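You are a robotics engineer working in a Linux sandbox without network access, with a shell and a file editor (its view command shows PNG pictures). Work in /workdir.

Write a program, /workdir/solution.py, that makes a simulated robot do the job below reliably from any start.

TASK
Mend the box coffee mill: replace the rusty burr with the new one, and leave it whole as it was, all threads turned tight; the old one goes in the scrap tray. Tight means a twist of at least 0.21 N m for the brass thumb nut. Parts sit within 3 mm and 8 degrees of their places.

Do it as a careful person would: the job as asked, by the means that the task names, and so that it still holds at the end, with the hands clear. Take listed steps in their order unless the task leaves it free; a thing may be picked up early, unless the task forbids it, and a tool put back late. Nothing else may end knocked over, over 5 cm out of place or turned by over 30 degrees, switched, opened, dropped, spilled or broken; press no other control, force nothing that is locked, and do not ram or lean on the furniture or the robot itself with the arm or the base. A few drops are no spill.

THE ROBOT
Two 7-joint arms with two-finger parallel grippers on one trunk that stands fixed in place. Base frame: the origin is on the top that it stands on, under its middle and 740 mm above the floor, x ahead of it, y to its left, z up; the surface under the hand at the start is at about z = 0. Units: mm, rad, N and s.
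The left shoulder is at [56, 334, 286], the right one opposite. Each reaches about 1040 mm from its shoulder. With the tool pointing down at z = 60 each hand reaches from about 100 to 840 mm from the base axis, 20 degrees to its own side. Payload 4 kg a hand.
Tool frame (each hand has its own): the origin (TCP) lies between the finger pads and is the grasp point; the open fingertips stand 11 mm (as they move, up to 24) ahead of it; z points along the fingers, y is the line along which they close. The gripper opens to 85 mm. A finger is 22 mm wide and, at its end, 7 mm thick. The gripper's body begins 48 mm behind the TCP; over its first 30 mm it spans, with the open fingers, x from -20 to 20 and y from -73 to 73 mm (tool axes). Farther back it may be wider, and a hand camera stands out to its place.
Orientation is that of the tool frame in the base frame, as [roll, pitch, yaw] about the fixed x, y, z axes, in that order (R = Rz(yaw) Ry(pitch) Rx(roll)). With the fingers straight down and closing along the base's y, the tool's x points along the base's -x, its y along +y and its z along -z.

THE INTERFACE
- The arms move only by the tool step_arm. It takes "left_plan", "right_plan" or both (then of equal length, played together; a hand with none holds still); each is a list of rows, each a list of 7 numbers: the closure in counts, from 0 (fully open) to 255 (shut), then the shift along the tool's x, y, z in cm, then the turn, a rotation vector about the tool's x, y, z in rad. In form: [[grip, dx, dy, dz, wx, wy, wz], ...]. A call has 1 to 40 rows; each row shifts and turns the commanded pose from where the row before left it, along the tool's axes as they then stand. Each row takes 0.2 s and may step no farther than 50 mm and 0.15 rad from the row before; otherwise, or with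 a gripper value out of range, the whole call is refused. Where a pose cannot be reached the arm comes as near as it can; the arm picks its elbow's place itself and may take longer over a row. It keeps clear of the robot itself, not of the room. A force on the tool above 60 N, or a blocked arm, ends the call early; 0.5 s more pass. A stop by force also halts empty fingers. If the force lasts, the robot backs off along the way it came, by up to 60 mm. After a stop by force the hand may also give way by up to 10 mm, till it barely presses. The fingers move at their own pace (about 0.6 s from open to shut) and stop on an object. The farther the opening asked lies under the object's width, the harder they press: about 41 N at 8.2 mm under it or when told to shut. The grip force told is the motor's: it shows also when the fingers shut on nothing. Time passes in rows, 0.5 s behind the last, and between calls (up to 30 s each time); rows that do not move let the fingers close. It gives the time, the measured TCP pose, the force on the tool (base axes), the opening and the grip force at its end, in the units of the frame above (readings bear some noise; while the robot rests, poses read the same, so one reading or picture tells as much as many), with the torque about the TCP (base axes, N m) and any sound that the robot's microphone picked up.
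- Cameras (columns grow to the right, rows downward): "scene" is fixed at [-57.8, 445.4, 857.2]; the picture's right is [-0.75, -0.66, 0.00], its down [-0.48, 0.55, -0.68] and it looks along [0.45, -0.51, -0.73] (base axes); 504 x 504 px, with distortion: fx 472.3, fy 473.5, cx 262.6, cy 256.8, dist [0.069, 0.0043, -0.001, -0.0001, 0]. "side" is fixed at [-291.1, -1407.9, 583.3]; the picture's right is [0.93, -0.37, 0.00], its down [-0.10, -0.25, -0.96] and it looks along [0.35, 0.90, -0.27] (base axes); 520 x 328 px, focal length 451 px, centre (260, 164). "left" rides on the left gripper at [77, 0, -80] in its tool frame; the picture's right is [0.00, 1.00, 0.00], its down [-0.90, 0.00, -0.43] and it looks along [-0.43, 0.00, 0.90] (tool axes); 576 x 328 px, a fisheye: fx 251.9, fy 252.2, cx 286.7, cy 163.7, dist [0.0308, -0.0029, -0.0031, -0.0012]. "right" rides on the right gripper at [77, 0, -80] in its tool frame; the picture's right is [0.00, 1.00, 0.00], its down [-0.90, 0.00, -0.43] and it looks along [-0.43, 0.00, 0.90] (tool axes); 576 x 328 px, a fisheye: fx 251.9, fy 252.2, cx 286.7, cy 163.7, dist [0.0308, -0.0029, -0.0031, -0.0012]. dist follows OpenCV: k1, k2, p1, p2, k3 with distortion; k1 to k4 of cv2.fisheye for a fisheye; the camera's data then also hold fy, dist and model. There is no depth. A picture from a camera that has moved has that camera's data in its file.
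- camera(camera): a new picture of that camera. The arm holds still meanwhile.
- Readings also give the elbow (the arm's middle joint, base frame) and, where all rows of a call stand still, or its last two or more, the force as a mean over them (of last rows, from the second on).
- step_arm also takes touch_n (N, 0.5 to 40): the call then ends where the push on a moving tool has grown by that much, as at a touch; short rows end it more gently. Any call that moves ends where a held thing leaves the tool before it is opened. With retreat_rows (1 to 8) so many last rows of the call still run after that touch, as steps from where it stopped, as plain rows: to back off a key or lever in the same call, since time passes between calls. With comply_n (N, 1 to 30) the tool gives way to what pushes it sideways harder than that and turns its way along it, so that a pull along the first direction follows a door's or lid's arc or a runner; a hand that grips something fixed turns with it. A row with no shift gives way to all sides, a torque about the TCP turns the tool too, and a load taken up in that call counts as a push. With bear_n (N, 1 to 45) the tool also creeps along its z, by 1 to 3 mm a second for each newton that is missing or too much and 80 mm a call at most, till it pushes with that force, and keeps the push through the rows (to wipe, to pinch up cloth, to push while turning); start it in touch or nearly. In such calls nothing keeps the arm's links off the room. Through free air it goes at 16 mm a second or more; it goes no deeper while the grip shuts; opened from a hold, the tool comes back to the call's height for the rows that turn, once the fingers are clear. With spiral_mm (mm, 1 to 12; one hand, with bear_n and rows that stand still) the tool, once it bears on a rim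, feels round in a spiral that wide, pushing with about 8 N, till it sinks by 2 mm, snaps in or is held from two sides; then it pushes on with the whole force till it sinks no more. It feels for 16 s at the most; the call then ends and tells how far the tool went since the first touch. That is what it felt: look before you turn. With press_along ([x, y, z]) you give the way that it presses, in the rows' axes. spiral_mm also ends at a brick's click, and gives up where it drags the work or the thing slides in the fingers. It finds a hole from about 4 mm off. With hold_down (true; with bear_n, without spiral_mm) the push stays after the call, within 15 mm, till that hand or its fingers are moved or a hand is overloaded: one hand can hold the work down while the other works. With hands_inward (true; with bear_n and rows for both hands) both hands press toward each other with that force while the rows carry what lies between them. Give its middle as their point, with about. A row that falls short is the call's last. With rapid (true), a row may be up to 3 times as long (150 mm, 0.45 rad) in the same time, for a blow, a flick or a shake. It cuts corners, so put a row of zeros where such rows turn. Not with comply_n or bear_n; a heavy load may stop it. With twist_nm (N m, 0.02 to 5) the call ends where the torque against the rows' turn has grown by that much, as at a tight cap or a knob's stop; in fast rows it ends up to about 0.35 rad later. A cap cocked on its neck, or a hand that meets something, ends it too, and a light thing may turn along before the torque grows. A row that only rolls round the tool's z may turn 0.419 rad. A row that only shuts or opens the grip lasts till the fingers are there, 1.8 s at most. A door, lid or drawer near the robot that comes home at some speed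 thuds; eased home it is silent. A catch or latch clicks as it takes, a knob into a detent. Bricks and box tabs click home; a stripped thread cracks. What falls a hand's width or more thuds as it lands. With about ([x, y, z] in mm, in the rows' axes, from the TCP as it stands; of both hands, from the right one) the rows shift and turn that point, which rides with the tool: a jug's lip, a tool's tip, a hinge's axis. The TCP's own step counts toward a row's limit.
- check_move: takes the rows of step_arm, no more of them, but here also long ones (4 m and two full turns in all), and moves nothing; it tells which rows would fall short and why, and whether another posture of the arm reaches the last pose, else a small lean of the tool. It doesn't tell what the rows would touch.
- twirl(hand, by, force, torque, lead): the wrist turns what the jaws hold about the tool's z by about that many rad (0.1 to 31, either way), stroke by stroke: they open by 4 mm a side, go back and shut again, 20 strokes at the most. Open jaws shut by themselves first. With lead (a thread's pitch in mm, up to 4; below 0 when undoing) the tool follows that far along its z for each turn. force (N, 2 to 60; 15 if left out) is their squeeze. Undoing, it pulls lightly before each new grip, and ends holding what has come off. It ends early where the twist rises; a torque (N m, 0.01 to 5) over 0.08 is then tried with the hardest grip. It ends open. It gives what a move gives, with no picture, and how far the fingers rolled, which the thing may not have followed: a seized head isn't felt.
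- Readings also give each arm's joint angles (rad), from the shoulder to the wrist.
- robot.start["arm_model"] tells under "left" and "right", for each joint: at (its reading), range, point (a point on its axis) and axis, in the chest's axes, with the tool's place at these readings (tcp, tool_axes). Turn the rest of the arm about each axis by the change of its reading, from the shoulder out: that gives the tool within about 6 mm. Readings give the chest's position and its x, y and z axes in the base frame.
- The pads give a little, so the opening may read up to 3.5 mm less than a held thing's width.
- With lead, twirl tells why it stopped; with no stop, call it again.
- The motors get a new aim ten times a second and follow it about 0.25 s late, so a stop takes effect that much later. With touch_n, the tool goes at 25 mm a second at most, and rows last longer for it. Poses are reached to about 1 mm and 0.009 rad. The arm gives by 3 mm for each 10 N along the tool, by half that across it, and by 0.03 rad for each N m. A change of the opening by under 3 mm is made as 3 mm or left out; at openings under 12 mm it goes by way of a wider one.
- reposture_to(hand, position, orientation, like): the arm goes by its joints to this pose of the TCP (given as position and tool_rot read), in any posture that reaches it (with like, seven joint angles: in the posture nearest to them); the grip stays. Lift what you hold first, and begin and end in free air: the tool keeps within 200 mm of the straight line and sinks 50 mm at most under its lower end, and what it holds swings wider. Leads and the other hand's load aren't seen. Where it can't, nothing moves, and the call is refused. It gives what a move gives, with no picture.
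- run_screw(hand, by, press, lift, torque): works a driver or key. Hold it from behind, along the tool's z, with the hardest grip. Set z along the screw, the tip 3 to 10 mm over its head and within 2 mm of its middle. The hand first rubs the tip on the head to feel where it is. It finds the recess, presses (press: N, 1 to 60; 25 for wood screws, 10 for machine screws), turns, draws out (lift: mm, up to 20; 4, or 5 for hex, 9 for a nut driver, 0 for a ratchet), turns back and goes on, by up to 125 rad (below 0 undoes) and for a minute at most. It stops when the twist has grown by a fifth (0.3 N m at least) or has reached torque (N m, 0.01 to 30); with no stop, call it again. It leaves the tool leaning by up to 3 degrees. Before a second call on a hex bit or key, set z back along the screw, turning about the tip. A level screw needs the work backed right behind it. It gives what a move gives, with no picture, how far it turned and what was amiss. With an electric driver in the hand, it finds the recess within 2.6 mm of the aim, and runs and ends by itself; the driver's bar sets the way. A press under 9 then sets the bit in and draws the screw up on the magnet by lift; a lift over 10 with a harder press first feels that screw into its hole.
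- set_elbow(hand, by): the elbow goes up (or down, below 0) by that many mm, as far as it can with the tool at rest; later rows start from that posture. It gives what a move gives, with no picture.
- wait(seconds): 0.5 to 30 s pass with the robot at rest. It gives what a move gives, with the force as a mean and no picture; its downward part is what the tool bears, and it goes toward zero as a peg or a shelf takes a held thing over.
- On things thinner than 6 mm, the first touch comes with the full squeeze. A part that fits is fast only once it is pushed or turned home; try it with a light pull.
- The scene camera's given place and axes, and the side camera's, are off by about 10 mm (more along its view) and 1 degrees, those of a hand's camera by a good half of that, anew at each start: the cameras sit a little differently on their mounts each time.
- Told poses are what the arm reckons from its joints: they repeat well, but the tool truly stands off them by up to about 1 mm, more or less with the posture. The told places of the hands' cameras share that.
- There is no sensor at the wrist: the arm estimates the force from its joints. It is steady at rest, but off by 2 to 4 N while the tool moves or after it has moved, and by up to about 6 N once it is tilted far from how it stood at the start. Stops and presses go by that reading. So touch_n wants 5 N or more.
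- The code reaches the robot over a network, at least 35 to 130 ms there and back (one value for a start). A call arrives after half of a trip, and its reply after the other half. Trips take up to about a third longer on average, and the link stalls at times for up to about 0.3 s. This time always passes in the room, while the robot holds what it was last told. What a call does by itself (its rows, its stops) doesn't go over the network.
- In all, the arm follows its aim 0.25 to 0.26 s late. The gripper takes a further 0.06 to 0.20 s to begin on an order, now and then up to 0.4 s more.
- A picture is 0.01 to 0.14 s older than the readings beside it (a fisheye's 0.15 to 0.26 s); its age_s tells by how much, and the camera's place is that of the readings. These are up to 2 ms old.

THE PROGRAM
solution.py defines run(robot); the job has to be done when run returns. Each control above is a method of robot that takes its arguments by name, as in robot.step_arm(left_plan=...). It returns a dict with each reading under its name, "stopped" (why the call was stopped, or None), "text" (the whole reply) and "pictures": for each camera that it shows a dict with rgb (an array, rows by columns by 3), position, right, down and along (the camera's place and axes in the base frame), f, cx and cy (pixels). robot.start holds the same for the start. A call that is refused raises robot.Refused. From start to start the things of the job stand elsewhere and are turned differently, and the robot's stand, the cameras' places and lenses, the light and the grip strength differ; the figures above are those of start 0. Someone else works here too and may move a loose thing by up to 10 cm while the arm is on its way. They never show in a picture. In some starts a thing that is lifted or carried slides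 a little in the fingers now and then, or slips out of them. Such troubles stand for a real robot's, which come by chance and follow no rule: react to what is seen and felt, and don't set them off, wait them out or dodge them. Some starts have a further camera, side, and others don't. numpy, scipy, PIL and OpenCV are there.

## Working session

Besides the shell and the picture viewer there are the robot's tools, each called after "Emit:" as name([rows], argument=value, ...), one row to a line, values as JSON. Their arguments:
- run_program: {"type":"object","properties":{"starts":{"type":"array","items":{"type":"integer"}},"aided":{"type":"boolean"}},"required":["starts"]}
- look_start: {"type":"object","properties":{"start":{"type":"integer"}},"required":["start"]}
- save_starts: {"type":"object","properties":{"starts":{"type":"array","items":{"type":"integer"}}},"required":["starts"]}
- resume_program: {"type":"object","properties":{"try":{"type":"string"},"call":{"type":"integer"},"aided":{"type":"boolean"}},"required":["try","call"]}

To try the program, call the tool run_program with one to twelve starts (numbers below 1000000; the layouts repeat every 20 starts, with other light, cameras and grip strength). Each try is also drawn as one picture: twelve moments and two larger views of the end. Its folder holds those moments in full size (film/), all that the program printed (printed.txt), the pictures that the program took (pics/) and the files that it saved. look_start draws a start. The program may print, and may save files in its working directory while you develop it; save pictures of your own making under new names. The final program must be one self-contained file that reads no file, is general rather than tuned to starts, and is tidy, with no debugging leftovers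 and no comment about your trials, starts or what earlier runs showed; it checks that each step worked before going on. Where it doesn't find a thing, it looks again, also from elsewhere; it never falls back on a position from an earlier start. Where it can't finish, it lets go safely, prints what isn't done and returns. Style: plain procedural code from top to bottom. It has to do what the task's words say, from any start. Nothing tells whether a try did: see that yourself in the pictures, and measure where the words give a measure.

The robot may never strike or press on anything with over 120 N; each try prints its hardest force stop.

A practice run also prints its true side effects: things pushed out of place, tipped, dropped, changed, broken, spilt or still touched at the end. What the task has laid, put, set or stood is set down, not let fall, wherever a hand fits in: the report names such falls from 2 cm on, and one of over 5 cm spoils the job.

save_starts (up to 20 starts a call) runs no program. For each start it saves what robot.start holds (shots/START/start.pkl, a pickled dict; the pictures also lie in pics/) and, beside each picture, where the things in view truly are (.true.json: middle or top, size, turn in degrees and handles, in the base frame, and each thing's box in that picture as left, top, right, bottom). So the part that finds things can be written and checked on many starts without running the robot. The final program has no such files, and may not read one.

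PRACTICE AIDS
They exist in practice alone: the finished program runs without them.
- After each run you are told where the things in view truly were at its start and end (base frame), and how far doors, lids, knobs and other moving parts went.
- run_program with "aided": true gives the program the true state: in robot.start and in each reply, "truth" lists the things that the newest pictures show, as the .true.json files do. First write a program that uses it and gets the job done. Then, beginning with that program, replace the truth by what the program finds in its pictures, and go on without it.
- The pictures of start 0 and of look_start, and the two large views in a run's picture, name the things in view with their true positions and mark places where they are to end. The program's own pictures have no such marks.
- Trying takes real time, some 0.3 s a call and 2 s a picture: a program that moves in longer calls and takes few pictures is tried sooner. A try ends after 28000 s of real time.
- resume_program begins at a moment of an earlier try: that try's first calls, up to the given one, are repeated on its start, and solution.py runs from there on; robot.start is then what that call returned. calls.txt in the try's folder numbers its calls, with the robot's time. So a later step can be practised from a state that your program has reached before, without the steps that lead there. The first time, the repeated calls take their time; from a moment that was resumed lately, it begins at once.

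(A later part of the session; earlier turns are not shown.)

Emit:
run_program(starts=[1,17,20,22,24,27,28,30,33,38,23,25], aided=true)

```text
start 1: the program ran to its end; ended at 573 s after 286 calls; force stops 0; side effects: none; picture: runs/022_start1/film.png
truly, at the start (base frame, mm): new burr middle [208.0, -63.0, 20.0], turned 28.0 degrees; grinding ring middle [265.0, 180.0, 79.0], turned -90.0 degrees; brass hopper middle [265.0, 180.0, 110.0], turned -90.0 degrees; spacer sleeve middle [265.0, 180.0, 118.0], turned -90.0 degrees; crank handle middle [265.0, 166.0, 149.0], turned -90.0 degrees; brass thumb nut middle [265.0, 180.0, 157.0], turned -90.0 degrees; scrap tray inside top [305.0, -150.0, 12.0], turned -90.0 degrees; scrap tray middle [305.0, -150.0, 20.0], turned -90.0 degrees; box coffee mill leaflet middle [559.0, 199.0, 133.0], turned -90.0 degrees; box mill body middle [265.0, 180.0, 84.0], turned -90.0 degrees; box mill drawer middle [258.0, 180.0, 31.0], slid to 0.0 (shut 0.0, open 60.0); green board middle [285.0, 180.0, 4.0], turned -90.0 degrees; instant coffee jar lid middle [870.0, 370.0, 256.0], turned 180.0 degrees
truly, at the end (base frame, mm): new burr middle [265.0, 179.0, 78.0], turned 17.0 degrees; grinding ring middle [265.0, 179.0, 79.0], turned 132.0 degrees; brass hopper middle [265.0, 179.0, 110.0], turned -91.0 degrees; spacer sleeve middle [265.0, 179.0, 118.0], turned -90.0 degrees; crank handle middle [265.0, 165.0, 148.0], turned -90.0 degrees; brass thumb nut middle [265.0, 179.0, 156.0], turned -179.0 degrees; rusty burr middle [302.0, -152.0, 24.0], turned -79.0 degrees; scrap tray inside top [305.0, -150.0, 12.0], turned -90.0 degrees; scrap tray middle [305.0, -150.0, 20.0], turned -90.0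 degrees; blue napkin middle [284.0, -371.0, 25.0], its own corners [[300.0, -339.0, 1.0], [394.0, -379.0, 1.0], [316.0, -320.0, 36.0], [164.0, -352.0, 30.0]], 18% lying open; box mill body middle [265.0, 179.0, 84.0], turned -89.0 degrees; box mill drawer middle [258.0, 178.0, 31.0], slid to 0.0 (shut 0.0, open 60.0); green board middle [285.0, 180.0, 4.0], turned -90.0 degrees
truly, parts that move: box mill drawer slides from 0 (shut) to 60 (open) mm: 0 at the start, 0 to 0 on the way, 0 at the end
[554|40] is_tight  True [-4, -6, 4, 11, -9, 6, 3, 5, -2, 7, 8, 7, -3, 4, -5, 7, 3, 14, -5, 3, -1, 0, 5, 12, -2, 17, 13, 31, 37, 34, 38, 30, 29, 25, 38, 48, 48]
The mill is mended and the old burr lies in the scrap tray.
[573|42] end real 1409

start 17: the program ran to its end; ended at 597 s after 294 calls; force stops 0; side effects: none; picture: runs/022_start17/film.png
truly, at the start (base frame, mm): new burr middle [265.0, -178.0, 20.0], turned 34.0 degrees; grinding ring middle [315.0, 80.0, 79.0], turned -90.0 degrees; brass hopper middle [315.0, 80.0, 110.0], turned -90.0 degrees; spacer sleeve middle [315.0, 80.0, 118.0], turned -90.0 degrees; crank handle middle [315.0, 66.0, 149.0], turned -90.0 degrees; brass thumb nut middle [315.0, 80.0, 157.0], turned -90.0 degrees; scrap tray inside top [355.0, -250.0, 12.0], turned -90.0 degrees; box coffee mill leaflet middle [612.0, 115.0, 133.0], turned -90.0 degrees; box mill body middle [315.0, 80.0, 84.0], turned -90.0 degrees; box mill drawer middle [308.0, 80.0, 31.0], slid to 0.0 (shut 0.0, open 60.0); green board middle [335.0, 80.0, 4.0], turned -90.0 degrees; scrap tray middle [355.0, -250.0, 20.0], turned -90.0 degrees; blue napkin middle [334.0, -471.0, 25.0], its own corners [[350.0, -439.0, 1.0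], [444.0, -479.0, 1.0], [366.0, -420.0, 36.0], [214.0, -452.0, 30.0]], 18% lying open
truly, at the end (base frame, mm): new burr middle [316.0, 80.0, 78.0], turned 23.0 degrees; grinding ring middle [317.0, 80.0, 79.0], turned -89.0 degrees; brass hopper middle [316.0, 80.0, 110.0], turned -90.0 degrees; spacer sleeve middle [316.0, 80.0, 118.0], turned -77.0 degrees; crank handle middle [316.0, 66.0, 148.0], turned -90.0 degrees; brass thumb nut middle [316.0, 79.0, 156.0], turned 77.0 degrees; rusty burr middle [355.0, -250.0, 24.0], turned -77.0 degrees; scrap tray inside top [355.0, -250.0, 12.0], turned -90.0 degrees; scrap tray middle [355.0, -250.0, 20.0], turned -90.0 degrees; blue napkin middle [334.0, -471.0, 25.0], its own corners [[350.0, -439.0, 1.0], [444.0, -479.0, 1.0], [366.0, -420.0, 36.0], [214.0, -452.0, 30.0]], 18% lying open; box mill body middle [316.0, 79.0, 84.0], turned -89.0 degrees; box mill drawer middle [309.0, 79.0, 31.0], slid to 0.0 (shut 0.0, open 60.0); green board middle [335.0, 80.0, 4.0], turned -90.0 degrees
truly, parts that move: box mill drawer slides from 0 (shut) to 60 (open) mm: 0 at the start, 0 to 0 on the way, 0 at the end
[28|4] > seek tray
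[168|8] NOTE ['heard: thud', 'stopped in row 8 (right hand): the held thing left the tool; the commanded pose is now the measured one'] [359.7, -55.0, 186.2] 12.1 [-1.0, 
The crank slipped out of the fingers.
[168|8] > recover crank
[577|44] is_tight  True [0, -1, -3, -4, 5, -2, -19, -8, -18, -16, -26, -13, 5, -6, 2, -15, -12, -8, 5, -8, -12, 8, -10, -9, -8, -13, -12, 7, -2, 20, 22, 26, 31, 14, 22, 2
The mill is mended and the old burr lies in the scrap tray.
[597|46] end real 1493

start 20: the program ran to its end; ended at 634 s after 291 calls; force stops 0; side effects: none; picture: runs/022_start20/film.png
truly, at the start (base frame, mm): new burr middle [254.0, -111.0, 20.0], turned -8.0 degrees; grinding ring middle [315.0, 130.0, 79.0], turned -90.0 degrees; brass hopper middle [315.0, 130.0, 110.0], turned -90.0 degrees; spacer sleeve middle [315.0, 130.0, 118.0], turned -90.0 degrees; crank handle middle [315.0, 116.0, 149.0], turned -90.0 degrees; brass thumb nut middle [315.0, 130.0, 157.0], turned -90.0 degrees; rusty burr middle [315.0, 130.0, 78.0], turned -90.0 degrees; scrap tray inside top [355.0, -200.0, 12.0], turned -90.0 degrees; box coffee mill leaflet middle [606.0, 127.0, 133.0], turned -89.0 degrees; box mill body middle [315.0, 130.0, 84.0], turned -90.0 degrees; box mill drawer middle [308.0, 130.0, 31.0], slid to 0.0 (shut 0.0, open 60.0); green board middle [335.0, 130.0, 4.0], turned -90.0 degrees; scrap tray middle [355.0, -200.0, 20.0], turned -90.0 degrees
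truly, at the end (base frame, mm): new burr middle [315.0, 129.0, 78.0], turned -8.0 degrees; grinding ring middle [315.0, 130.0, 79.0], turned -89.0 degrees; brass hopper middle [315.0, 129.0, 110.0], turned -90.0 degrees; spacer sleeve middle [315.0, 129.0, 118.0], turned -74.0 degrees; crank handle middle [315.0, 116.0, 148.0], turned -89.0 degrees; brass thumb nut middle [315.0, 129.0, 156.0], turned 75.0 degrees; rusty burr middle [355.0, -202.0, 24.0], turned -78.0 degrees; scrap tray inside top [355.0, -200.0, 12.0], turned -90.0 degrees; scrap tray middle [355.0, -200.0, 20.0], turned -90.0 degrees; blue napkin middle [334.0, -421.0, 25.0], its own corners [[350.0, -389.0, 1.0], [444.0, -429.0, 1.0], [366.0, -370.0, 36.0], [214.0, -402.0, 30.0]], 18% lying open; box mill body middle [315.0, 129.0, 84.0], turned -89.0 degrees; box mill drawer middle [308.0, 129.0, 31.0], slid to 0.0 (shut 0.0, open 60.0); green board middle [335.0, 130.0, 4.0], turned -90.0 degrees
truly, parts that move: box mill drawer slides from 0 (shut) to 60 (open) mm: 0 at the start, 0 to 0 on the way, 0 at the end
[30|4] > seek tray
[179|8] NOTE ['stopped in row 5 (right hand): the held thing left the tool; the commanded pose is now the measured one'] [360.1, -10.8, 65.8] 13.2 [1.2, 1.5, 1.2]
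The crank slipped out of the fingers.
[179|8] > recover crank
[613|44] is_tight  True [8, -1, 4, 7, -2, 17, 14, 9, 19, 15, 16, 7, 8, 19, 12, 6, 6, -4, 1, 14, 20, 13, 27, 27, 19, 17, 12, 29, 27, 43, 37, 39, 37, 47, 59, 52]
The mill is mended and the old burr lies in the scrap tray.
[634|46] end real 1621

start 22: the program ran to its end; ended at 574 s after 283 calls; force stops 0; side effects: none; picture: runs/022_start22/film.png
truly, at the start (base frame, mm): new burr middle [269.0, 14.0, 20.0], turned 86.0 degrees; grinding ring middle [315.0, 130.0, 79.0], turned -90.0 degrees; brass hopper middle [315.0, 130.0, 110.0], turned -90.0 degrees; spacer sleeve middle [315.0, 130.0, 118.0], turned -90.0 degrees; crank handle middle [315.0, 116.0, 149.0], turned -90.0 degrees; brass thumb nut middle [315.0, 130.0, 157.0], turned -90.0 degrees; rusty burr middle [315.0, 130.0, 78.0], turned -90.0 degrees; scrap tray inside top [273.0, -176.0, 12.0], turned -171.0 degrees; box coffee mill leaflet middle [610.0, 118.0, 133.0], turned -90.0 degrees; box mill body middle [315.0, 130.0, 84.0], turned -90.0 degrees; scrap tray middle [273.0, -176.0, 20.0], turned -171.0 degrees; box mill drawer middle [308.0, 130.0, 31.0], slid to 0.0 (shut 0.0, open 60.0); green board middle [335.0, 130.0, 4.0], turned -90.0 degrees
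truly, at the end (base frame, mm): new burr middle [315.0, 132.0, 78.0], turned 78.0 degrees; grinding ring middle [315.0, 132.0, 79.0], turned -111.0 degrees; brass hopper middle [316.0, 131.0, 110.0], turned -91.0 degrees; spacer sleeve middle [315.0, 131.0, 118.0], turned -106.0 degrees; crank handle middle [315.0, 118.0, 148.0], turned -91.0 degrees; brass thumb nut middle [315.0, 131.0, 156.0], turned 38.0 degrees; rusty burr middle [272.0, -177.0, 24.0], turned -90.0 degrees; scrap tray inside top [273.0, -176.0, 12.0], turned -171.0 degrees; scrap tray middle [273.0, -176.0, 20.0], turned -171.0 degrees; blue napkin middle [334.0, -421.0, 25.0], its own corners [[350.0, -389.0, 1.0], [444.0, -429.0, 1.0], [366.0, -370.0, 36.0], [214.0, -402.0, 30.0]], 18% lying open; box mill body middle [315.0, 131.0, 84.0], turned -90.0 degrees; box mill drawer middle [308.0, 131.0, 31.0], slid to 0.0 (shut 0.0, open 60.0); green board middle [335.0, 130.0, 4.0], turned -90.0 degrees
truly, parts that move: box mill drawer slides from 0 (shut) to 60 (open) mm: 0 at the start, 0 to 0 on the way, 0 at the end
[384|32] NOTE ['the right tool went since the first touch: [-0.5, -1.2, -56.5]', 'stopped in row 2 (right hand): it sank and bears again, or is held from two sides; the c
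[554|40] is_tight  True [-4, 4, 6, -8, -5, 2, -9, -2, 1, 7, 12, 4, 8, 0, -1, -3, 6, 6, 2, -5, 2, 4, -5, -13, 3, -7, 10, 15, 22, 32, 48, 51]
The mill is mended and the old burr lies in the scrap tray.
[574|42] end real 1455

start 24: the program ran to its end; ended at 269 s after 119 calls; force stops 0; side effects: none; picture: runs/022_start24/film.png
truly, at the start (base frame, mm): new burr middle [210.0, 97.0, 20.0], turned -49.0 degrees; grinding ring middle [265.0, 230.0, 79.0], turned -90.0 degrees; brass hopper middle [265.0, 230.0, 110.0], turned -90.0 degrees; spacer sleeve middle [265.0, 230.0, 118.0], turned -90.0 degrees; crank handle middle [265.0, 216.0, 149.0], turned -90.0 degrees; brass thumb nut middle [265.0, 230.0, 157.0], turned -90.0 degrees; rusty burr middle [265.0, 230.0, 78.0], turned -90.0 degrees; scrap tray inside top [305.0, -100.0, 12.0], turned -90.0 degrees; box coffee mill leaflet middle [550.0, 230.0, 133.0], turned -90.0 degrees; scrap tray middle [305.0, -100.0, 20.0], turned -90.0 degrees; box mill body middle [265.0, 230.0, 84.0], turned -90.0 degrees; filter jug lid middle [880.0, 140.0, 393.0], turned 40.0 degrees; box mill drawer middle [258.0, 230.0, 31.0], slid to 0.0 (shut 0.0, open 60.0); filter hopper middle [880.0, 140.0, 313.0], turned 40.0 degrees; green board middle [285.0, 230.0, 4.0], turned -90.0 degrees
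truly, at the end (base frame, mm): new burr middle [210.0, 97.0, 20.0], turned -49.0 degrees; grinding ring middle [78.0, 183.0, 13.0], turned -114.0 degrees; brass hopper middle [270.0, 49.0, 26.0], turned -89.0 degrees; spacer sleeve middle [390.0, 229.0, 24.0], turned -89.0 degrees; crank handle middle [376.0, 126.0, 23.0], turned -90.0 degrees; brass thumb nut middle [315.0, 95.0, 17.0], turned -61.0 degrees; rusty burr middle [265.0, 230.0, 78.0], turned -89.0 degrees; scrap tray inside top [305.0, -100.0, 12.0], turned -90.0 degrees; box mill body middle [266.0, 230.0, 84.0], turned -89.0 degrees; box mill drawer middle [259.0, 230.0, 31.0], slid to 0.0 (shut 0.0, open 60.0); green board middle [285.0, 230.0, 4.0], turned -90.0 degrees; box coffee mill leaflet middle [550.0, 230.0, 133.0], turned -90.0 degrees
truly, parts that move: box mill drawer slides from 0 (shut) to 60 (open) mm: 0 at the start, 0 to 0 on the way, 0 at the end
[242|13] NOTE ['right hand out of reach, approached as far as the arm can: row 13 (row 13: the arm would meet the other arm; short by 0.0 mm and 0.07 rad)'] [190.4, 348.8
[243|13] NOTE ['right hand out of reach, approached as far as the arm can: row 1 (row 1: the arm would meet the other arm; short by 6.0 mm and 0.0 rad)'] [190.7, 348.9, 2
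[244|13] NOTE ['right hand out of reach, approached as far as the arm can: row 1 (row 1: the arm would meet the other arm; short by 23.0 mm and 0.0 rad)'] [190.5, 348.4, 
[253|13] NOTE ['right hand out of reach, approached as far as the arm can: row 15 (row 15: the arm would meet the other arm; short by 17.0 mm and 0.07 rad)'] [207.6, 288.
Not done, from taking the mill apart on: the way to [190. 350.  82.] is barred
[254|13] NOTE ['right hand out of reach, approached as far as the arm can: row 2 (row 2: the arm would meet the other arm; short by 18.0 mm and 0.0 rad)'] [207.8, 288.6, 
[255|13] NOTE ['right hand out of reach, approached as far as the arm can: row 4 (row 4: the arm would meet the other arm; short by 0.0 mm and 0.087 rad)'] [208.1, 288.9,
[269|13] end real 660

start 27: the program ran to its end; ended at 575 s after 285 calls; force stops 0; side effects: none; picture: runs/022_start27/film.png
truly, at the start (base frame, mm): new burr middle [213.0, -226.0, 20.0], turned -136.0 degrees; grinding ring middle [265.0, 80.0, 79.0], turned -90.0 degrees; brass hopper middle [265.0, 80.0, 110.0], turned -90.0 degrees; spacer sleeve middle [265.0, 80.0, 118.0], turned -90.0 degrees; crank handle middle [265.0, 66.0, 149.0], turned -90.0 degrees; brass thumb nut middle [265.0, 80.0, 157.0], turned -90.0 degrees; scrap tray inside top [305.0, -250.0, 12.0], turned -90.0 degrees; box mill body middle [265.0, 80.0, 84.0], turned -90.0 degrees; box mill drawer middle [258.0, 80.0, 31.0], slid to 0.0 (shut 0.0, open 60.0); box coffee mill leaflet middle [557.0, 22.0, 133.0], turned -90.0 degrees; green board middle [285.0, 80.0, 4.0], turned -90.0 degrees; scrap tray middle [305.0, -250.0, 20.0], turned -90.0 degrees
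truly, at the end (base frame, mm): new burr middle [265.0, 81.0, 78.0], turned 176.0 degrees; grinding ring middle [265.0, 81.0, 79.0], turned -90.0 degrees; brass hopper middle [265.0, 81.0, 110.0], turned -89.0 degrees; spacer sleeve middle [265.0, 81.0, 118.0], turned -90.0 degrees; crank handle middle [265.0, 67.0, 148.0], turned -90.0 degrees; brass thumb nut middle [265.0, 80.0, 156.0], turned 152.0 degrees; rusty burr middle [304.0, -250.0, 24.0], turned -79.0 degrees; scrap tray inside top [305.0, -249.0, 12.0], turned -90.0 degrees; scrap tray middle [305.0, -249.0, 20.0], turned -90.0 degrees; blue napkin middle [284.0, -471.0, 25.0], its own corners [[300.0, -439.0, 1.0], [394.0, -479.0, 1.0], [316.0, -420.0, 36.0], [164.0, -452.0, 30.0]], 18% lying open; box mill body middle [265.0, 80.0, 84.0], turned -89.0 degrees; box coffee mill leaflet middle [557.0, 22.0, 133.0], turned -90.0 degrees; box mill drawer middle [258.0, 80.0, 31.0], slid to 0.0 (shut 0.0, open 60.0); green board middle [285.0, 81.0, 4.0], turned -90.0 degrees
truly, parts that move: box mill drawer slides from 0 (shut) to 60 (open) mm: 0 at the start, 0 to 0 on the way, 0 at the end
[556|40] is_tight  True [7, -2, 9, -10, 6, 4, -2, 4, 3, 0, 0, 4, 2, 7, -6, 5, 5, -5, 14, 6, 7, 4, 3, 4, 8, 6, 20, 24, 33, 32, 38, 28, 18, 30, 54, 53]
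The mill is mended and the old burr lies in the scrap tray.
[575|42] end real 1451

start 28: the program ran to its end; ended at 562 s after 284 calls; force stops 0; side effects: none; picture: runs/022_start28/film.png
truly, at the start (base frame, mm): new burr middle [253.0, 19.0, 20.0], turned -29.0 degrees; grinding ring middle [315.0, 130.0, 79.0], turned -90.0 degrees; brass hopper middle [315.0, 130.0, 110.0], turned -90.0 degrees; spacer sleeve middle [315.0, 130.0, 118.0], turned -90.0 degrees; crank handle middle [315.0, 116.0, 149.0], turned -90.0 degrees; brass thumb nut middle [315.0, 130.0, 157.0], turned -90.0 degrees; rusty burr middle [315.0, 130.0, 78.0], turned -90.0 degrees; scrap tray inside top [317.0, -91.0, 12.0], turned 28.0 degrees; scrap tray middle [317.0, -91.0, 20.0], turned 28.0 degrees; box mill body middle [315.0, 130.0, 84.0], turned -90.0 degrees; box mill drawer middle [308.0, 130.0, 31.0], slid to 0.0 (shut 0.0, open 60.0); green board middle [335.0, 130.0, 4.0], turned -90.0 degrees; box coffee mill leaflet middle [600.0, 130.0, 133.0], turned -90.0 degrees
truly, at the end (base frame, mm): new burr middle [315.0, 130.0, 78.0], turned -40.0 degrees; grinding ring middle [315.0, 131.0, 79.0], turned -109.0 degrees; brass hopper middle [315.0, 130.0, 110.0], turned -90.0 degrees; spacer sleeve middle [315.0, 130.0, 118.0], turned -90.0 degrees; crank handle middle [315.0, 116.0, 148.0], turned -90.0 degrees; brass thumb nut middle [315.0, 129.0, 156.0], turned 43.0 degrees; rusty burr middle [318.0, -90.0, 24.0], turned -89.0 degrees; scrap tray inside top [317.0, -91.0, 12.0], turned 28.0 degrees; scrap tray middle [317.0, -91.0, 20.0], turned 28.0 degrees; box mill body middle [315.0, 129.0, 84.0], turned -89.0 degrees; box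 mill drawer middle [308.0, 129.0, 31.0], slid to 0.0 (shut 0.0, open 60.0); green board middle [335.0, 130.0, 4.0], turned -90.0 degrees; blue napkin middle [334.0, -421.0, 25.0], its own corners [[350.0, -389.0, 1.0], [444.0, -429.0, 1.0], [366.0, -370.0, 36.0], [214.0, -402.0, 30.0]], 18% lying open; box coffee mill leaflet middle [600.0, 130.0, 133.0], turned -90.0 degrees
truly, parts that move: box mill drawer slides from 0 (shut) to 60 (open) mm: 0 at the start, 0 to 0 on the way, 0 at the end
[543|40] is_tight  True [-2, 11, 11, 12, 6, 1, 1, 0, -5, -5, -11, -9, -4, 0, 4, 11, 19, 14, 7, -7, -3, -6, -1, -3, -1, 8, 9, 5, 23, 17, 30, 33, 53, 57]
The mill is mended and the old burr lies in the scrap tray.
[562|42] end real 1415

start 30: the program ran to its end; ended at 546 s after 285 calls; force stops 0; side effects: none; picture: runs/022_start30/film.png
truly, at the start (base frame, mm): new burr middle [195.0, -30.0, 20.0], turned 23.0 degrees; grinding ring middle [265.0, 130.0, 79.0], turned -90.0 degrees; brass hopper middle [265.0, 130.0, 110.0], turned -90.0 degrees; spacer sleeve middle [265.0, 130.0, 118.0], turned -90.0 degrees; crank handle middle [265.0, 116.0, 149.0], turned -90.0 degrees; brass thumb nut middle [265.0, 130.0, 157.0], turned -90.0 degrees; scrap tray inside top [227.0, -138.0, 12.0], turned -95.0 degrees; box mill body middle [265.0, 130.0, 84.0], turned -90.0 degrees; box mill drawer middle [258.0, 130.0, 31.0], slid to 0.0 (shut 0.0, open 60.0); box coffee mill leaflet middle [550.0, 130.0, 133.0], turned -90.0 degrees; green board middle [285.0, 130.0, 4.0], turned -90.0 degrees; scrap tray middle [227.0, -138.0, 20.0], turned -95.0 degrees
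truly, at the end (base frame, mm): new burr middle [264.0, 131.0, 78.0], turned -58.0 degrees; grinding ring middle [265.0, 132.0, 79.0], turned -90.0 degrees; brass hopper middle [265.0, 131.0, 110.0], turned -91.0 degrees; spacer sleeve middle [264.0, 131.0, 118.0], turned -91.0 degrees; crank handle middle [264.0, 117.0, 148.0], turned -90.0 degrees; brass thumb nut middle [264.0, 130.0, 156.0], turned 34.0 degrees; rusty burr middle [228.0, -140.0, 24.0], turned -69.0 degrees; scrap tray inside top [227.0, -138.0, 12.0], turned -95.0 degrees; scrap tray middle [227.0, -138.0, 20.0], turned -95.0 degrees; blue napkin middle [284.0, -421.0, 25.0], its own corners [[300.0, -389.0, 1.0], [394.0, -429.0, 1.0], [316.0, -370.0, 36.0], [164.0, -402.0, 30.0]], 18% lying open; box mill body middle [264.0, 130.0, 84.0], turned -90.0 degrees; box mill drawer middle [257.0, 130.0, 31.0], slid to 0.0 (shut 0.0, open 60.0); green board middle [285.0, 130.0, 4.0], turned -90.0 degrees
truly, parts that move: box mill drawer slides from 0 (shut) to 60 (open) mm: 0 at the start, 0 to 0 on the way, 0 at the end
[527|40] is_tight  True [-6, -4, -2, -8, -6, -8, 6, -8, -6, -14, -12, -4, -15, 1, -1, 3, -10, 7, -4, -4, -4, 2, -3, 1, 13, 12, 13, 17, 19, 9, 20, 13, 10, 15, 27, 29, 54, 
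The mill is mended and the old burr lies in the scrap tray.
[546|42] end real 1368

start 33: the program ran to its end; ended at 567 s after 287 calls; force stops 0; side effects: none; picture: runs/022_start33/film.png
truly, at the start (base frame, mm): new burr middle [195.0, -47.0, 20.0], turned -174.0 degrees; grinding ring middle [265.0, 130.0, 79.0], turned -90.0 degrees; brass hopper middle [265.0, 130.0, 110.0], turned -90.0 degrees; spacer sleeve middle [265.0, 130.0, 118.0], turned -90.0 degrees; crank handle middle [265.0, 116.0, 149.0], turned -90.0 degrees; brass thumb nut middle [265.0, 130.0, 157.0], turned -90.0 degrees; scrap tray inside top [305.0, -200.0, 12.0], turned -90.0 degrees; scrap tray middle [305.0, -200.0, 20.0], turned -90.0 degrees; box coffee mill leaflet middle [550.0, 130.0, 133.0], turned -90.0 degrees; box mill body middle [265.0, 130.0, 84.0], turned -90.0 degrees; box mill drawer middle [258.0, 130.0, 31.0], slid to 0.0 (shut 0.0, open 60.0); green board middle [285.0, 130.0, 4.0], turned -90.0 degrees
truly, at the end (base frame, mm): new burr middle [264.0, 130.0, 78.0], turned 177.0 degrees; grinding ring middle [264.0, 131.0, 79.0], turned -89.0 degrees; brass hopper middle [264.0, 130.0, 110.0], turned -90.0 degrees; spacer sleeve middle [264.0, 130.0, 118.0], turned -90.0 degrees; crank handle middle [264.0, 116.0, 148.0], turned -91.0 degrees; brass thumb nut middle [264.0, 130.0, 156.0], turned 37.0 degrees; rusty burr middle [304.0, -202.0, 24.0], turned -80.0 degrees; scrap tray inside top [305.0, -200.0, 12.0], turned -90.0 degrees; scrap tray middle [305.0, -200.0, 20.0], turned -90.0 degrees; blue napkin middle [284.0, -421.0, 25.0], its own corners [[300.0, -389.0, 1.0], [394.0, -429.0, 1.0], [316.0, -370.0, 36.0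], [164.0, -402.0, 30.0]], 18% lying open; box mill body middle [264.0, 130.0, 84.0], turned -90.0 degrees; box mill drawer middle [257.0, 130.0, 31.0], slid to 0.0 (shut 0.0, open 60.0); green board middle [285.0, 130.0, 4.0], turned -90.0 degrees
truly, parts that move: box mill drawer slides from 0 (shut) to 60 (open) mm: 0 at the start, 0 to 0 on the way, 0 at the end
[431|40] NOTE ['the right tool went since the first touch: [3.5, 0.9, -5.0]', 'stopped in row 2 (right hand): it sank and bears again, or is held from two sides; the comm
[548|40] is_tight  True [18, 15, 6, 8, 7, 20, 14, 18, 21, 7, 19, 19, -1, 23, 13, 26, 5, 14, 28, 34, 12, 16, 14, 0, -2, 17, 15, 25, 57, 40, 61, 38, 21, 51, 59, 62]
The mill is mended and the old burr lies in the scrap tray.
[567|42] end real 1449

start 38: the program ran to its end; ended at 572 s after 285 calls; force stops 0; side effects: none; picture: runs/022_start38/film.png
truly, at the start (base frame, mm): new burr middle [243.0, -157.0, 20.0], turned 136.0 degrees; grinding ring middle [315.0, 130.0, 79.0], turned -90.0 degrees; brass hopper middle [315.0, 130.0, 110.0], turned -90.0 degrees; spacer sleeve middle [315.0, 130.0, 118.0], turned -90.0 degrees; crank handle middle [315.0, 116.0, 149.0], turned -90.0 degrees; brass thumb nut middle [315.0, 130.0, 157.0], turned -90.0 degrees; scrap tray inside top [355.0, -200.0, 12.0], turned -90.0 degrees; box mill body middle [315.0, 130.0, 84.0], turned -90.0 degrees; box mill drawer middle [308.0, 130.0, 31.0], slid to 0.0 (shut 0.0, open 60.0); box coffee mill leaflet middle [608.0, 146.0, 133.0], turned -91.0 degrees; green board middle [335.0, 130.0, 4.0], turned -90.0 degrees; scrap tray middle [355.0, -200.0, 20.0], turned -90.0 degrees; blue napkin middle [334.0,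 -421.0, 25.0], its own corners [[350.0, -389.0, 1.0], [444.0, -429.0, 1.0], [366.0, -370.0, 36.0], [214.0, -402.0, 30.0]], 18% lying open
truly, at the end (base frame, mm): new burr middle [315.0, 130.0, 78.0], turned 115.0 degrees; grinding ring middle [315.0, 130.0, 79.0], turned -89.0 degrees; brass hopper middle [316.0, 129.0, 110.0], turned -90.0 degrees; spacer sleeve middle [315.0, 129.0, 118.0], turned -70.0 degrees; crank handle middle [315.0, 116.0, 148.0], turned -90.0 degrees; brass thumb nut middle [315.0, 129.0, 156.0], turned 72.0 degrees; rusty burr middle [353.0, -202.0, 24.0], turned -79.0 degrees; scrap tray inside top [355.0, -200.0, 12.0], turned -90.0 degrees; scrap tray middle [355.0, -200.0, 20.0], turned -90.0 degrees; blue napkin middle [334.0, -421.0, 25.0], its own corners [[350.0, -389.0, 1.0], [444.0, -429.0, 1.0], [366.0, -370.0, 36.0], [214.0, -402.0, 30.0]], 18% lying open; box mill body middle [315.0, 129.0, 84.0], turned -90.0 degrees; box mill drawer middle [308.0, 129.0, 31.0], slid to 0.0 (shut 0.0, open 60.0); green board middle [335.0, 130.0, 4.0], turned -90.0 degrees
truly, parts that move: box mill drawer slides from 0 (shut) to 60 (open) mm: 0 at the start, 0 to 0 on the way, 0 at the end
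[28|4] > seek tray
[309|21] NOTE ['the right tool went since the first touch: [0.5, -1.6, -79.2]'] [319.6, 122.1, 104.7] 36.7 [-2.8, -3.4, -0.2]
[553|41] is_tight  True [-12, -11, -6, -13, -3, -6, -26, -6, -4, -11, -3, -2, 3, 1, -11, -10, -14, 6, -8, 2, -3, -4, -8, -8, -8, -6, 7, 18, 34, 18, 36, 42, 38]
The mill is mended and the old burr lies in the scrap tray.
[572|43] end real 1425

start 23: the program ran to its end; ended at 562 s after 290 calls; force stops 0; side effects: none; picture: runs/022_start23/film.png
truly, at the start (base frame, mm): new burr middle [204.0, 53.0, 20.0], turned -123.0 degrees; grinding ring middle [265.0, 180.0, 79.0], turned -90.0 degrees; brass hopper middle [265.0, 180.0, 110.0], turned -90.0 degrees; spacer sleeve middle [265.0, 180.0, 118.0], turned -90.0 degrees; crank handle middle [265.0, 166.0, 149.0], turned -90.0 degrees; brass thumb nut middle [265.0, 180.0, 157.0], turned -90.0 degrees; rusty burr middle [265.0, 180.0, 78.0], turned -90.0 degrees; scrap tray inside top [227.0, -93.0, 12.0], turned 70.0 degrees; box coffee mill leaflet middle [554.0, 159.0, 133.0], turned -91.0 degrees; box mill body middle [265.0, 180.0, 84.0], turned -90.0 degrees; filter jug lid middle [880.0, 90.0, 393.0], turned 40.0 degrees; box mill drawer middle [258.0, 180.0, 31.0], slid to 0.0 (shut 0.0, open 60.0); scrap tray middle [227.0, -93.0, 20.0], turned 70.0 degrees; filter hopper middle [880.0, 90.0, 313.0], turned 40.0 degrees; green board middle [285.0, 180.0, 4.0], turned -90.0 degrees
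truly, at the end (base frame, mm): new burr middle [264.0, 181.0, 78.0], turned -135.0 degrees; grinding ring middle [263.0, 182.0, 79.0], turned -91.0 degrees; brass hopper middle [264.0, 181.0, 110.0], turned -91.0 degrees; spacer sleeve middle [264.0, 181.0, 118.0], turned -89.0 degrees; crank handle middle [264.0, 168.0, 149.0], turned -91.0 degrees; brass thumb nut middle [265.0, 181.0, 156.0], turned 31.0 degrees; rusty burr middle [226.0, -94.0, 24.0], turned -80.0 degrees; scrap tray inside top [227.0, -92.0, 12.0], turned 70.0 degrees; scrap tray middle [227.0, -92.0, 20.0], turned 70.0 degrees; blue napkin middle [284.0, -371.0, 25.0], its own corners [[300.0, -339.0, 1.0], [394.0, -379.0, 1.0], [316.0, -320.0, 36.0], [164.0, -352.0, 30.0]], 18% lying open; box mill body middle [265.0, 181.0, 84.0], turned -91.0 degrees; box mill drawer middle [258.0, 181.0, 31.0], slid to 0.0 (shut 0.0, open 60.0); green board middle [285.0, 181.0, 4.0], turned -90.0 degrees; box coffee mill leaflet middle [554.0, 159.0, 133.0], turned -91.0 degrees
truly, parts that move: box mill drawer slides from 0 (shut) to 60 (open) mm: 0 at the start, 0 to 0 on the way, 0 at the end
[544|40] is_tight  True [14, -7, -23, -17, -7, -1, -10, -13, -23, -21, 7, 1, -2, 11, 10, 4, 4, -11, -4, -10, -5, 5, 8, -10, -12, 15, 15, 9, -1, -11, -3, 5, 21, 20, 24, 33
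The mill is mended and the old burr lies in the scrap tray.
[562|42] end real 1412

start 25: the program ran to its end; ended at 259 s after 96 calls; force stops 0; side effects: none; picture: runs/022_start25/film.png
truly, at the start (base frame, mm): new burr middle [255.0, -85.0, 20.0], turned -90.0 degrees; grinding ring middle [315.0, 130.0, 79.0], turned -90.0 degrees; brass hopper middle [315.0, 130.0, 110.0], turned -90.0 degrees; spacer sleeve middle [315.0, 130.0, 118.0], turned -90.0 degrees; crank handle middle [315.0, 116.0, 149.0], turned -90.0 degrees; brass thumb nut middle [315.0, 130.0, 157.0], turned -90.0 degrees; scrap tray inside top [355.0, -200.0, 12.0], turned -90.0 degrees; scrap tray middle [355.0, -200.0, 20.0], turned -90.0 degrees; box mill body middle [315.0, 130.0, 84.0], turned -90.0 degrees; box coffee mill leaflet middle [600.0, 130.0, 133.0], turned -90.0 degrees; box mill drawer middle [308.0, 130.0, 31.0], slid to 0.0 (shut 0.0, open 60.0); green board middle [335.0, 130.0, 4.0], turned -90.0 degrees; blue napkin middle [334.0, -421.0, 25.0], its own corners [[350.0, -389.0, 1.0], [444.0, -429.0, 1.0], [366.0, -370.0, 36.0], [214.0, -402.0, 30.0]], 18% lying open
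truly, at the end (base frame, mm): new burr middle [255.0, -85.0, 20.0], turned -90.0 degrees; grinding ring middle [315.0, 129.0, 79.0], turned -89.0 degrees; brass hopper middle [315.0, 129.0, 110.0], turned -89.0 degrees; spacer sleeve middle [315.0, 129.0, 118.0], turned -89.0 degrees; crank handle middle [316.0, 115.0, 148.0], turned -89.0 degrees; brass thumb nut middle [71.0, -539.0, 14.0], turned -105.0 degrees; scrap tray inside top [355.0, -200.0, 12.0], turned -90.0 degrees; box mill body middle [315.0, 129.0, 84.0], turned -89.0 degrees; box mill drawer middle [308.0, 129.0, 31.0], slid to 0.0 (shut 0.0, open 60.0); green board middle [335.0, 130.0, 4.0], turned -90.0 degrees; scrap tray middle [355.0, -200.0, 20.0], turned -90.0 degrees; box coffee mill leaflet middle [600.0, 130.0, 133.0], turned -90.0 degrees
truly, parts that move: box mill drawer slides from 0 (shut) to 60 (open) mm: 0 at the start, 0 to 0 on the way, 0 at the end
[28|4] > seek tray
[148|6] NOTE ['stopped in row 5 (right hand): the held thing left the tool; the commanded pose is now the measured one'] [293.2, 88.5, 220.0] 18.5 [1.9, -0.5, 0.9]
The nut slipped out of the fingers.
[148|6] > recover nut
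Not done, from taking the mill apart on: the nut is not to be seen
[259|20] end real 572
```

```bash
cd /workdir && tail -42 runs/022_start24/trace.txt | cut -c1-260; echo; grep -n -B22 -A4 NOTE runs/022_start25/trace.txt | cut -c1-220 | head -60
```

```text
[198|10] recognise sleeve True 0.83 err [0.7 1.3 0. ] tilt 0/0 h 90/-89
[198|10] < set_aside sleeve True
[198|10] > pick_up hopper
[198|10] > approach hopper
[201|10] travel  [265.4 231.5 197. ] -90 0 J [ 1.   0.8 -0.5  1.   0.4  1.3  0.1]
[201|11] check_mill  True 0.8 err [-0.8  1.8  0. ] tilt 0/0 h 91/-89
[201|11] check_on_shaft hopper True 0.85 err [0.2 1.8 0. ] tilt 0/0 h 60/-89
[201|11] < approach hopper True
[207|11] descend  True [ 0.3 -0.1 -0.1] [-0.4, -0.7, -0.8]
[208|11] seize hopper True 79.9 36.3 [-0.3, -0.8, -0.2] yaw -90
[212|11] > set_aside hopper
[212|11] > put_down 
[212|11] free_spot  [270.3  49.8  39.1] -90.0
[216|11] travel  [270.3  49.8  89.1] -90 0 J [ 0.7  0.6 -0.5  1.8  0.4  0.8  0.1]
[219|11] lower  -0.12 [-0.2, -0.9, 0.4] xy [ 0.  -0.3]
[221|12] recognise hopper True 0.88 err [-0.5  1.1  0. ] tilt 0/0 h 60/-89
[221|12] < set_aside hopper True
[221|12] > pick_up ring
[221|12] > approach ring
[226|12] travel  [267.2 228.3 190.5] -60 44 J [ 0.3  0.9 -1.1  1.6  0.2  0.5  1. ]
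[226|13] check_mill  True 0.91 err [-0.9  1.7  0. ] tilt 0/0 h 90/-89
[226|13] check_on_shaft ring True 0.97 err [0.1 1.6 0. ] tilt 0/0 h 95/-89
[226|13] < approach ring True
[232|13] descend  True [ 0.5 -0.8 -0.9] [1.9, 0.7, -0.9]
[233|13] seize ring True 55.9 36.8 [2.0, 0.9, -0.7] yaw -60
[238|13] > set_aside ring
[238|13] > put_down 
[238|13] free_spot  [190.1 349.9  31.7] -180.0
[242|13] NOTE ['right hand out of reach, approached as far as the arm can: row 13 (row 13: the arm would meet the other arm; short by 0.0 mm and 0.07 rad)'] [190.4, 348.8, 199.0] 55.5 [0.8, -0.4, -5.0]
[243|13] NOTE ['right hand out of reach, approached as far as the arm can: row 1 (row 1: the arm would meet the other arm; short by 6.0 mm and 0.0 rad)'] [190.7, 348.9, 202.8] 55.5 [1.0, -0.7, -5.7]
[243|13] > untwist 
[244|13] NOTE ['right hand out of reach, approached as far as the arm can: row 1 (row 1: the arm would meet the other arm; short by 23.0 mm and 0.0 rad)'] [190.5, 348.4, 202.4] 55.5 [1.0, -0.8, -5.9]
[253|13] NOTE ['right hand out of reach, approached as far as the arm can: row 15 (row 15: the arm would meet the other arm; short by 17.0 mm and 0.07 rad)'] [207.6, 288.0, 358.6] 55.5 [-1.2, -0.9, -3.8]
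[253|13] > put_down 
[253|13] free_spot  [193.2 364.4  35.6] -164.42
[254|13] NOTE ['right hand out of reach, approached as far as the arm can: row 2 (row 2: the arm would meet the other arm; short by 18.0 mm and 0.0 rad)'] [207.8, 288.6, 358.5] 55.5 [-1.1, 0.0, -4.4]
[255|13] NOTE ['right hand out of reach, approached as far as the arm can: row 4 (row 4: the arm would meet the other arm; short by 0.0 mm and 0.087 rad)'] [208.1, 288.9, 359.1] 55.5 [-0.4, -1.5, -3.7]
[255|13] > untwist 
[266|13] NOTE ['right hand out of reach, approached as far as the arm can: row 16 (row 16: the arm would meet the other arm; short by 10.0 mm and 0.035 rad)'] [209.8, 309.3, 361.5] 55.1 [-0.9, -1.0, -4.5]
[267|13] NOTE ['right hand out of reach, approached as far as the arm can: row 2 (row 2: the arm would meet the other arm; short by 3.0 mm and 0.0 rad)'] [210.0, 309.2, 356.5] 55.1 [-1.0, -1.4, -3.6]
[268|13] NOTE ['heard: thud'] [209.9, 309.1, 356.7] 70.7 [-0.7, -1.5, -1.4]
[269|13] end real 660

21-[58|6] roll  5.6 True z 148.8 [2.8, -0.2, -0.4] [0.08, 0.36, 0.06] -2.25
22-[61|6] bear  -3.5 0.0 [1.0, 3.6, -6.8]
23-[66|6] roll  -5.6 True z 149.6 [-2.9, -0.7, -6.7] [0.17, 0.26, -0.1] 1.96
24-[74|6] roll  5.6 True z 150.4 [2.0, 0.1, 0.3] [0.01, 0.18, 0.01] -2.26
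25-[77|6] bear  -3.5 0.0 [1.7, 1.8, -10.6]
26-[82|6] roll  -5.6 True z 150.9 [-1.3, -2.0, -7.8] [0.17, 0.44, -0.09] 1.96
27-[90|6] roll  5.6 True z 150.7 [2.2, -2.0, 0.0] [0.23, 0.3, 0.06] -2.26
28-[93|6] bear  -3.5 0.0 [0.1, -0.7, -5.3]
29-[98|6] roll  -5.6 True z 152.8 [-3.9, -1.5, -6.6] [0.04, 0.21, -0.09] 1.97
30-[106|6] roll  5.6 True z 152.4 [0.8, -0.3, -1.5] [0.11, 0.12, 0.06] -2.32
31-[109|6] bear  -3.5 0.0 [0.7, 0.5, -7.0]
32-[114|6] roll  -5.6 True z 153.6 [-2.3, -0.4, -7.9] [0.06, -0.05, -0.02] 1.96
33-[121|6] roll  5.6 True z 154.0 [1.1, -0.6, 0.6] [0.1, 0.15, 0.0] -2.27
34-[124|6] bear  -3.5 0.0 [2.0, -0.2, -6.6]
35-[129|6] roll  -5.6 True z 154.3 [-1.8, 0.3, -7.6] [0.0, 0.17, -0.06] 1.92
36-[137|6] roll  5.6 True z 154.4 [1.4, 0.0, 0.0] [0.03, 0.15, -0.05] -2.33
37-[140|6] bear  -3.5 0.0 [3.2, 0.2, -6.2]
38-[145|6] roll  -5.6 True z 158.4 [1.2, -0.6, -0.8] [0.01, 0.15, -0.03] 1.92
39-[146|6] bear  -3 1.9 [0.1, 0.0, -0.8]
40-[146|6] > set_aside nut
41-[146|6] > put_down 
42-[146|6] free_spot  [254.9  20.1  39. ] 31.28
43:[148|6] NOTE ['stopped in row 5 (right hand): the held thing left the tool; the commanded pose is now the measured one'] [293.2, 88.5, 220.0] 18.5 [1.9, -0.5, 0.9]
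44-[148|6] > recover nut
45-[149|6] > hunt nut
46-[152|6] travel  [328.2  80.  315. ] -14 25 J [ 0.3  0.9 -1.4  1.1  0.5  1.7  1.5]
47-[152|7] strangers  [[334.0, -201.0]]
```

View /workdir/runs/022_start24/film.png

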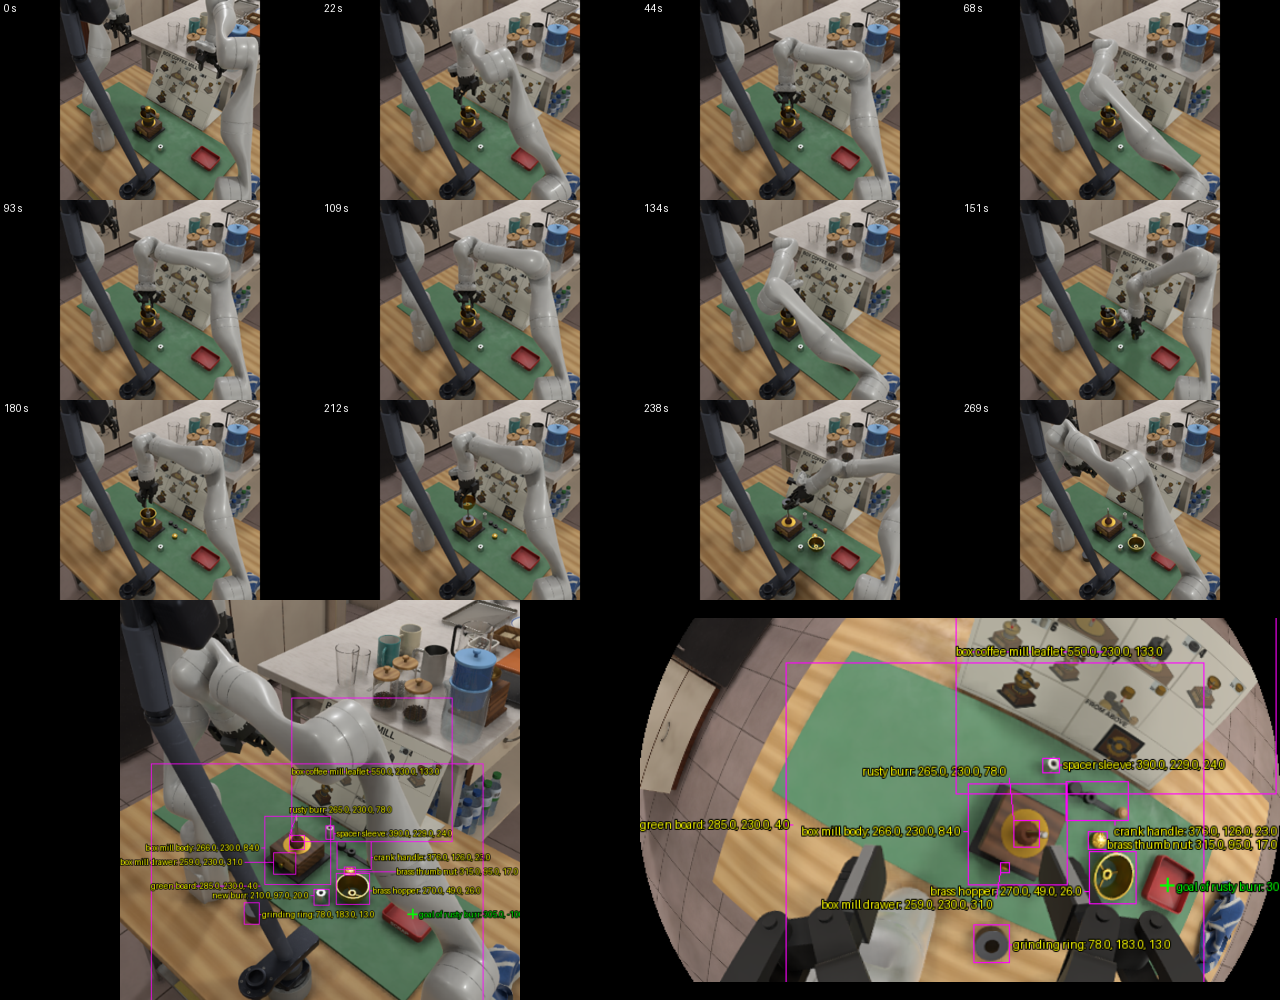

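```bash
cd /workdir && grep -H "left the tool" runs/*/trace.txt runs/*/printed.txt 2>/dev/null | cut -c1-230 | sed 's/stopped in row//; s/(right hand): the held thing left the tool; the commanded pose is now the measured one//' | sort | uniq | head -50; grep -H "slipped" runs/*/printed.txt; ls runs | cut -d_ -f1 | sort | uniq -c | tr '\n' ' '
```

```text
runs/015_start7/printed.txt:[622 294] NOTE [' 4 '] [393.0, 8.6, 119.1] 12.9
runs/015_start7/printed.txt:[642 307] NOTE [' 6 '] [393.6, 14.3, 155.9] 12.3
runs/018_start3/printed.txt:[156|7] NOTE [' 9 '] [266.0, 180.2, 200.8] 12.8 [-0.9, -0.3, -0.9]
runs/018_start3/trace.txt:[156|7] NOTE [' 9 '] [266.0, 180.2, 200.8] 12.8 [-0.9, -0.3, -0.9]
runs/018_start4/printed.txt:[435|35] NOTE ['heard: thud', ' 6 '] [375.6, 140.6, 162.5] 12.9 [0.6, 0.4, 0.5]
runs/018_start4/trace.txt:[435|35] NOTE ['heard: thud', ' 6 '] [375.6, 140.6, 162.5] 12.9 [0.6, 0.4, 0.5]
runs/018_start5/printed.txt:[254|15] NOTE [' 7 '] [312.4, 119.3, 124.7] 27.6 [-1.5, 2.8, -1.8]
runs/018_start5/trace.txt:[254|15] NOTE [' 7 '] [312.4, 119.3, 124.7] 27.6 [-1.5, 2.8, -1.8]
runs/020_start15/printed.txt:[422|38] NOTE [' 6 '] [255.3, 122.4, 89.9] 18.4 [-0.2, 1.2, -0.7]
runs/020_start15/trace.txt:[422|38] NOTE [' 6 '] [255.3, 122.4, 89.9] 18.4 [-0.2, 1.2, -0.7]
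runs/020_start17/printed.txt:[434|40] NOTE [' 13 '] [299.8, 58.9, 207.8] 18.3 [-0.8, -1.1, -1.1]
runs/020_start17/trace.txt:[434|40] NOTE [' 13 '] [299.8, 58.9, 207.8] 18.3 [-0.8, -1.1, -1.1]
runs/020_start3/printed.txt:[254|15] NOTE [' 8 '] [269.5, 173.7, 130.1] 27.6 [-0.4, 0.8, -1.5]
runs/020_start3/trace.txt:[254|15] NOTE [' 8 '] [269.5, 173.7, 130.1] 27.6 [-0.4, 0.8, -1.5]
runs/022_start17/printed.txt:[168|8] NOTE ['heard: thud', ' 8 '] [359.7, -55.0, 186.2] 12.1 [-1.0, 
runs/022_start17/trace.txt:[168|8] NOTE ['heard: thud', ' 8 '] [359.7, -55.0, 186.2] 12.1 [-1.0, 1.8, -1.2]
runs/022_start20/printed.txt:[179|8] NOTE [' 5 '] [360.1, -10.8, 65.8] 13.2 [1.2, 1.5, 1.2]
runs/022_start20/trace.txt:[179|8] NOTE [' 5 '] [360.1, -10.8, 65.8] 13.2 [1.2, 1.5, 1.2]
runs/022_start25/printed.txt:[148|6] NOTE [' 5 '] [293.2, 88.5, 220.0] 18.5 [1.9, -0.5, 0.9]
runs/022_start25/trace.txt:[148|6] NOTE [' 5 '] [293.2, 88.5, 220.0] 18.5 [1.9, -0.5, 0.9]
runs/018_start3/printed.txt:The crank slipped out of the fingers.
runs/018_start4/printed.txt:The crank slipped out of the fingers.
runs/018_start5/printed.txt:The old burr slipped out of the fingers.
runs/020_start15/printed.txt:The nut slipped out of the fingers.
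runs/020_start17/printed.txt:The nut slipped out of the fingers.
runs/020_start3/printed.txt:The old burr slipped out of the fingers.
runs/022_start17/printed.txt:The crank slipped out of the fingers.
runs/022_start20/printed.txt:The crank slipped out of the fingers.
runs/022_start25/printed.txt:The nut slipped out of the fingers.
      1 002       1 003       1 004       1 005       1 006       1 007       1 008       1 009       1 010       1 011       1 012       1 013       1 014       2 015       6 016       2 017       8 018      10 019      12 020       1 021      12 022 
```

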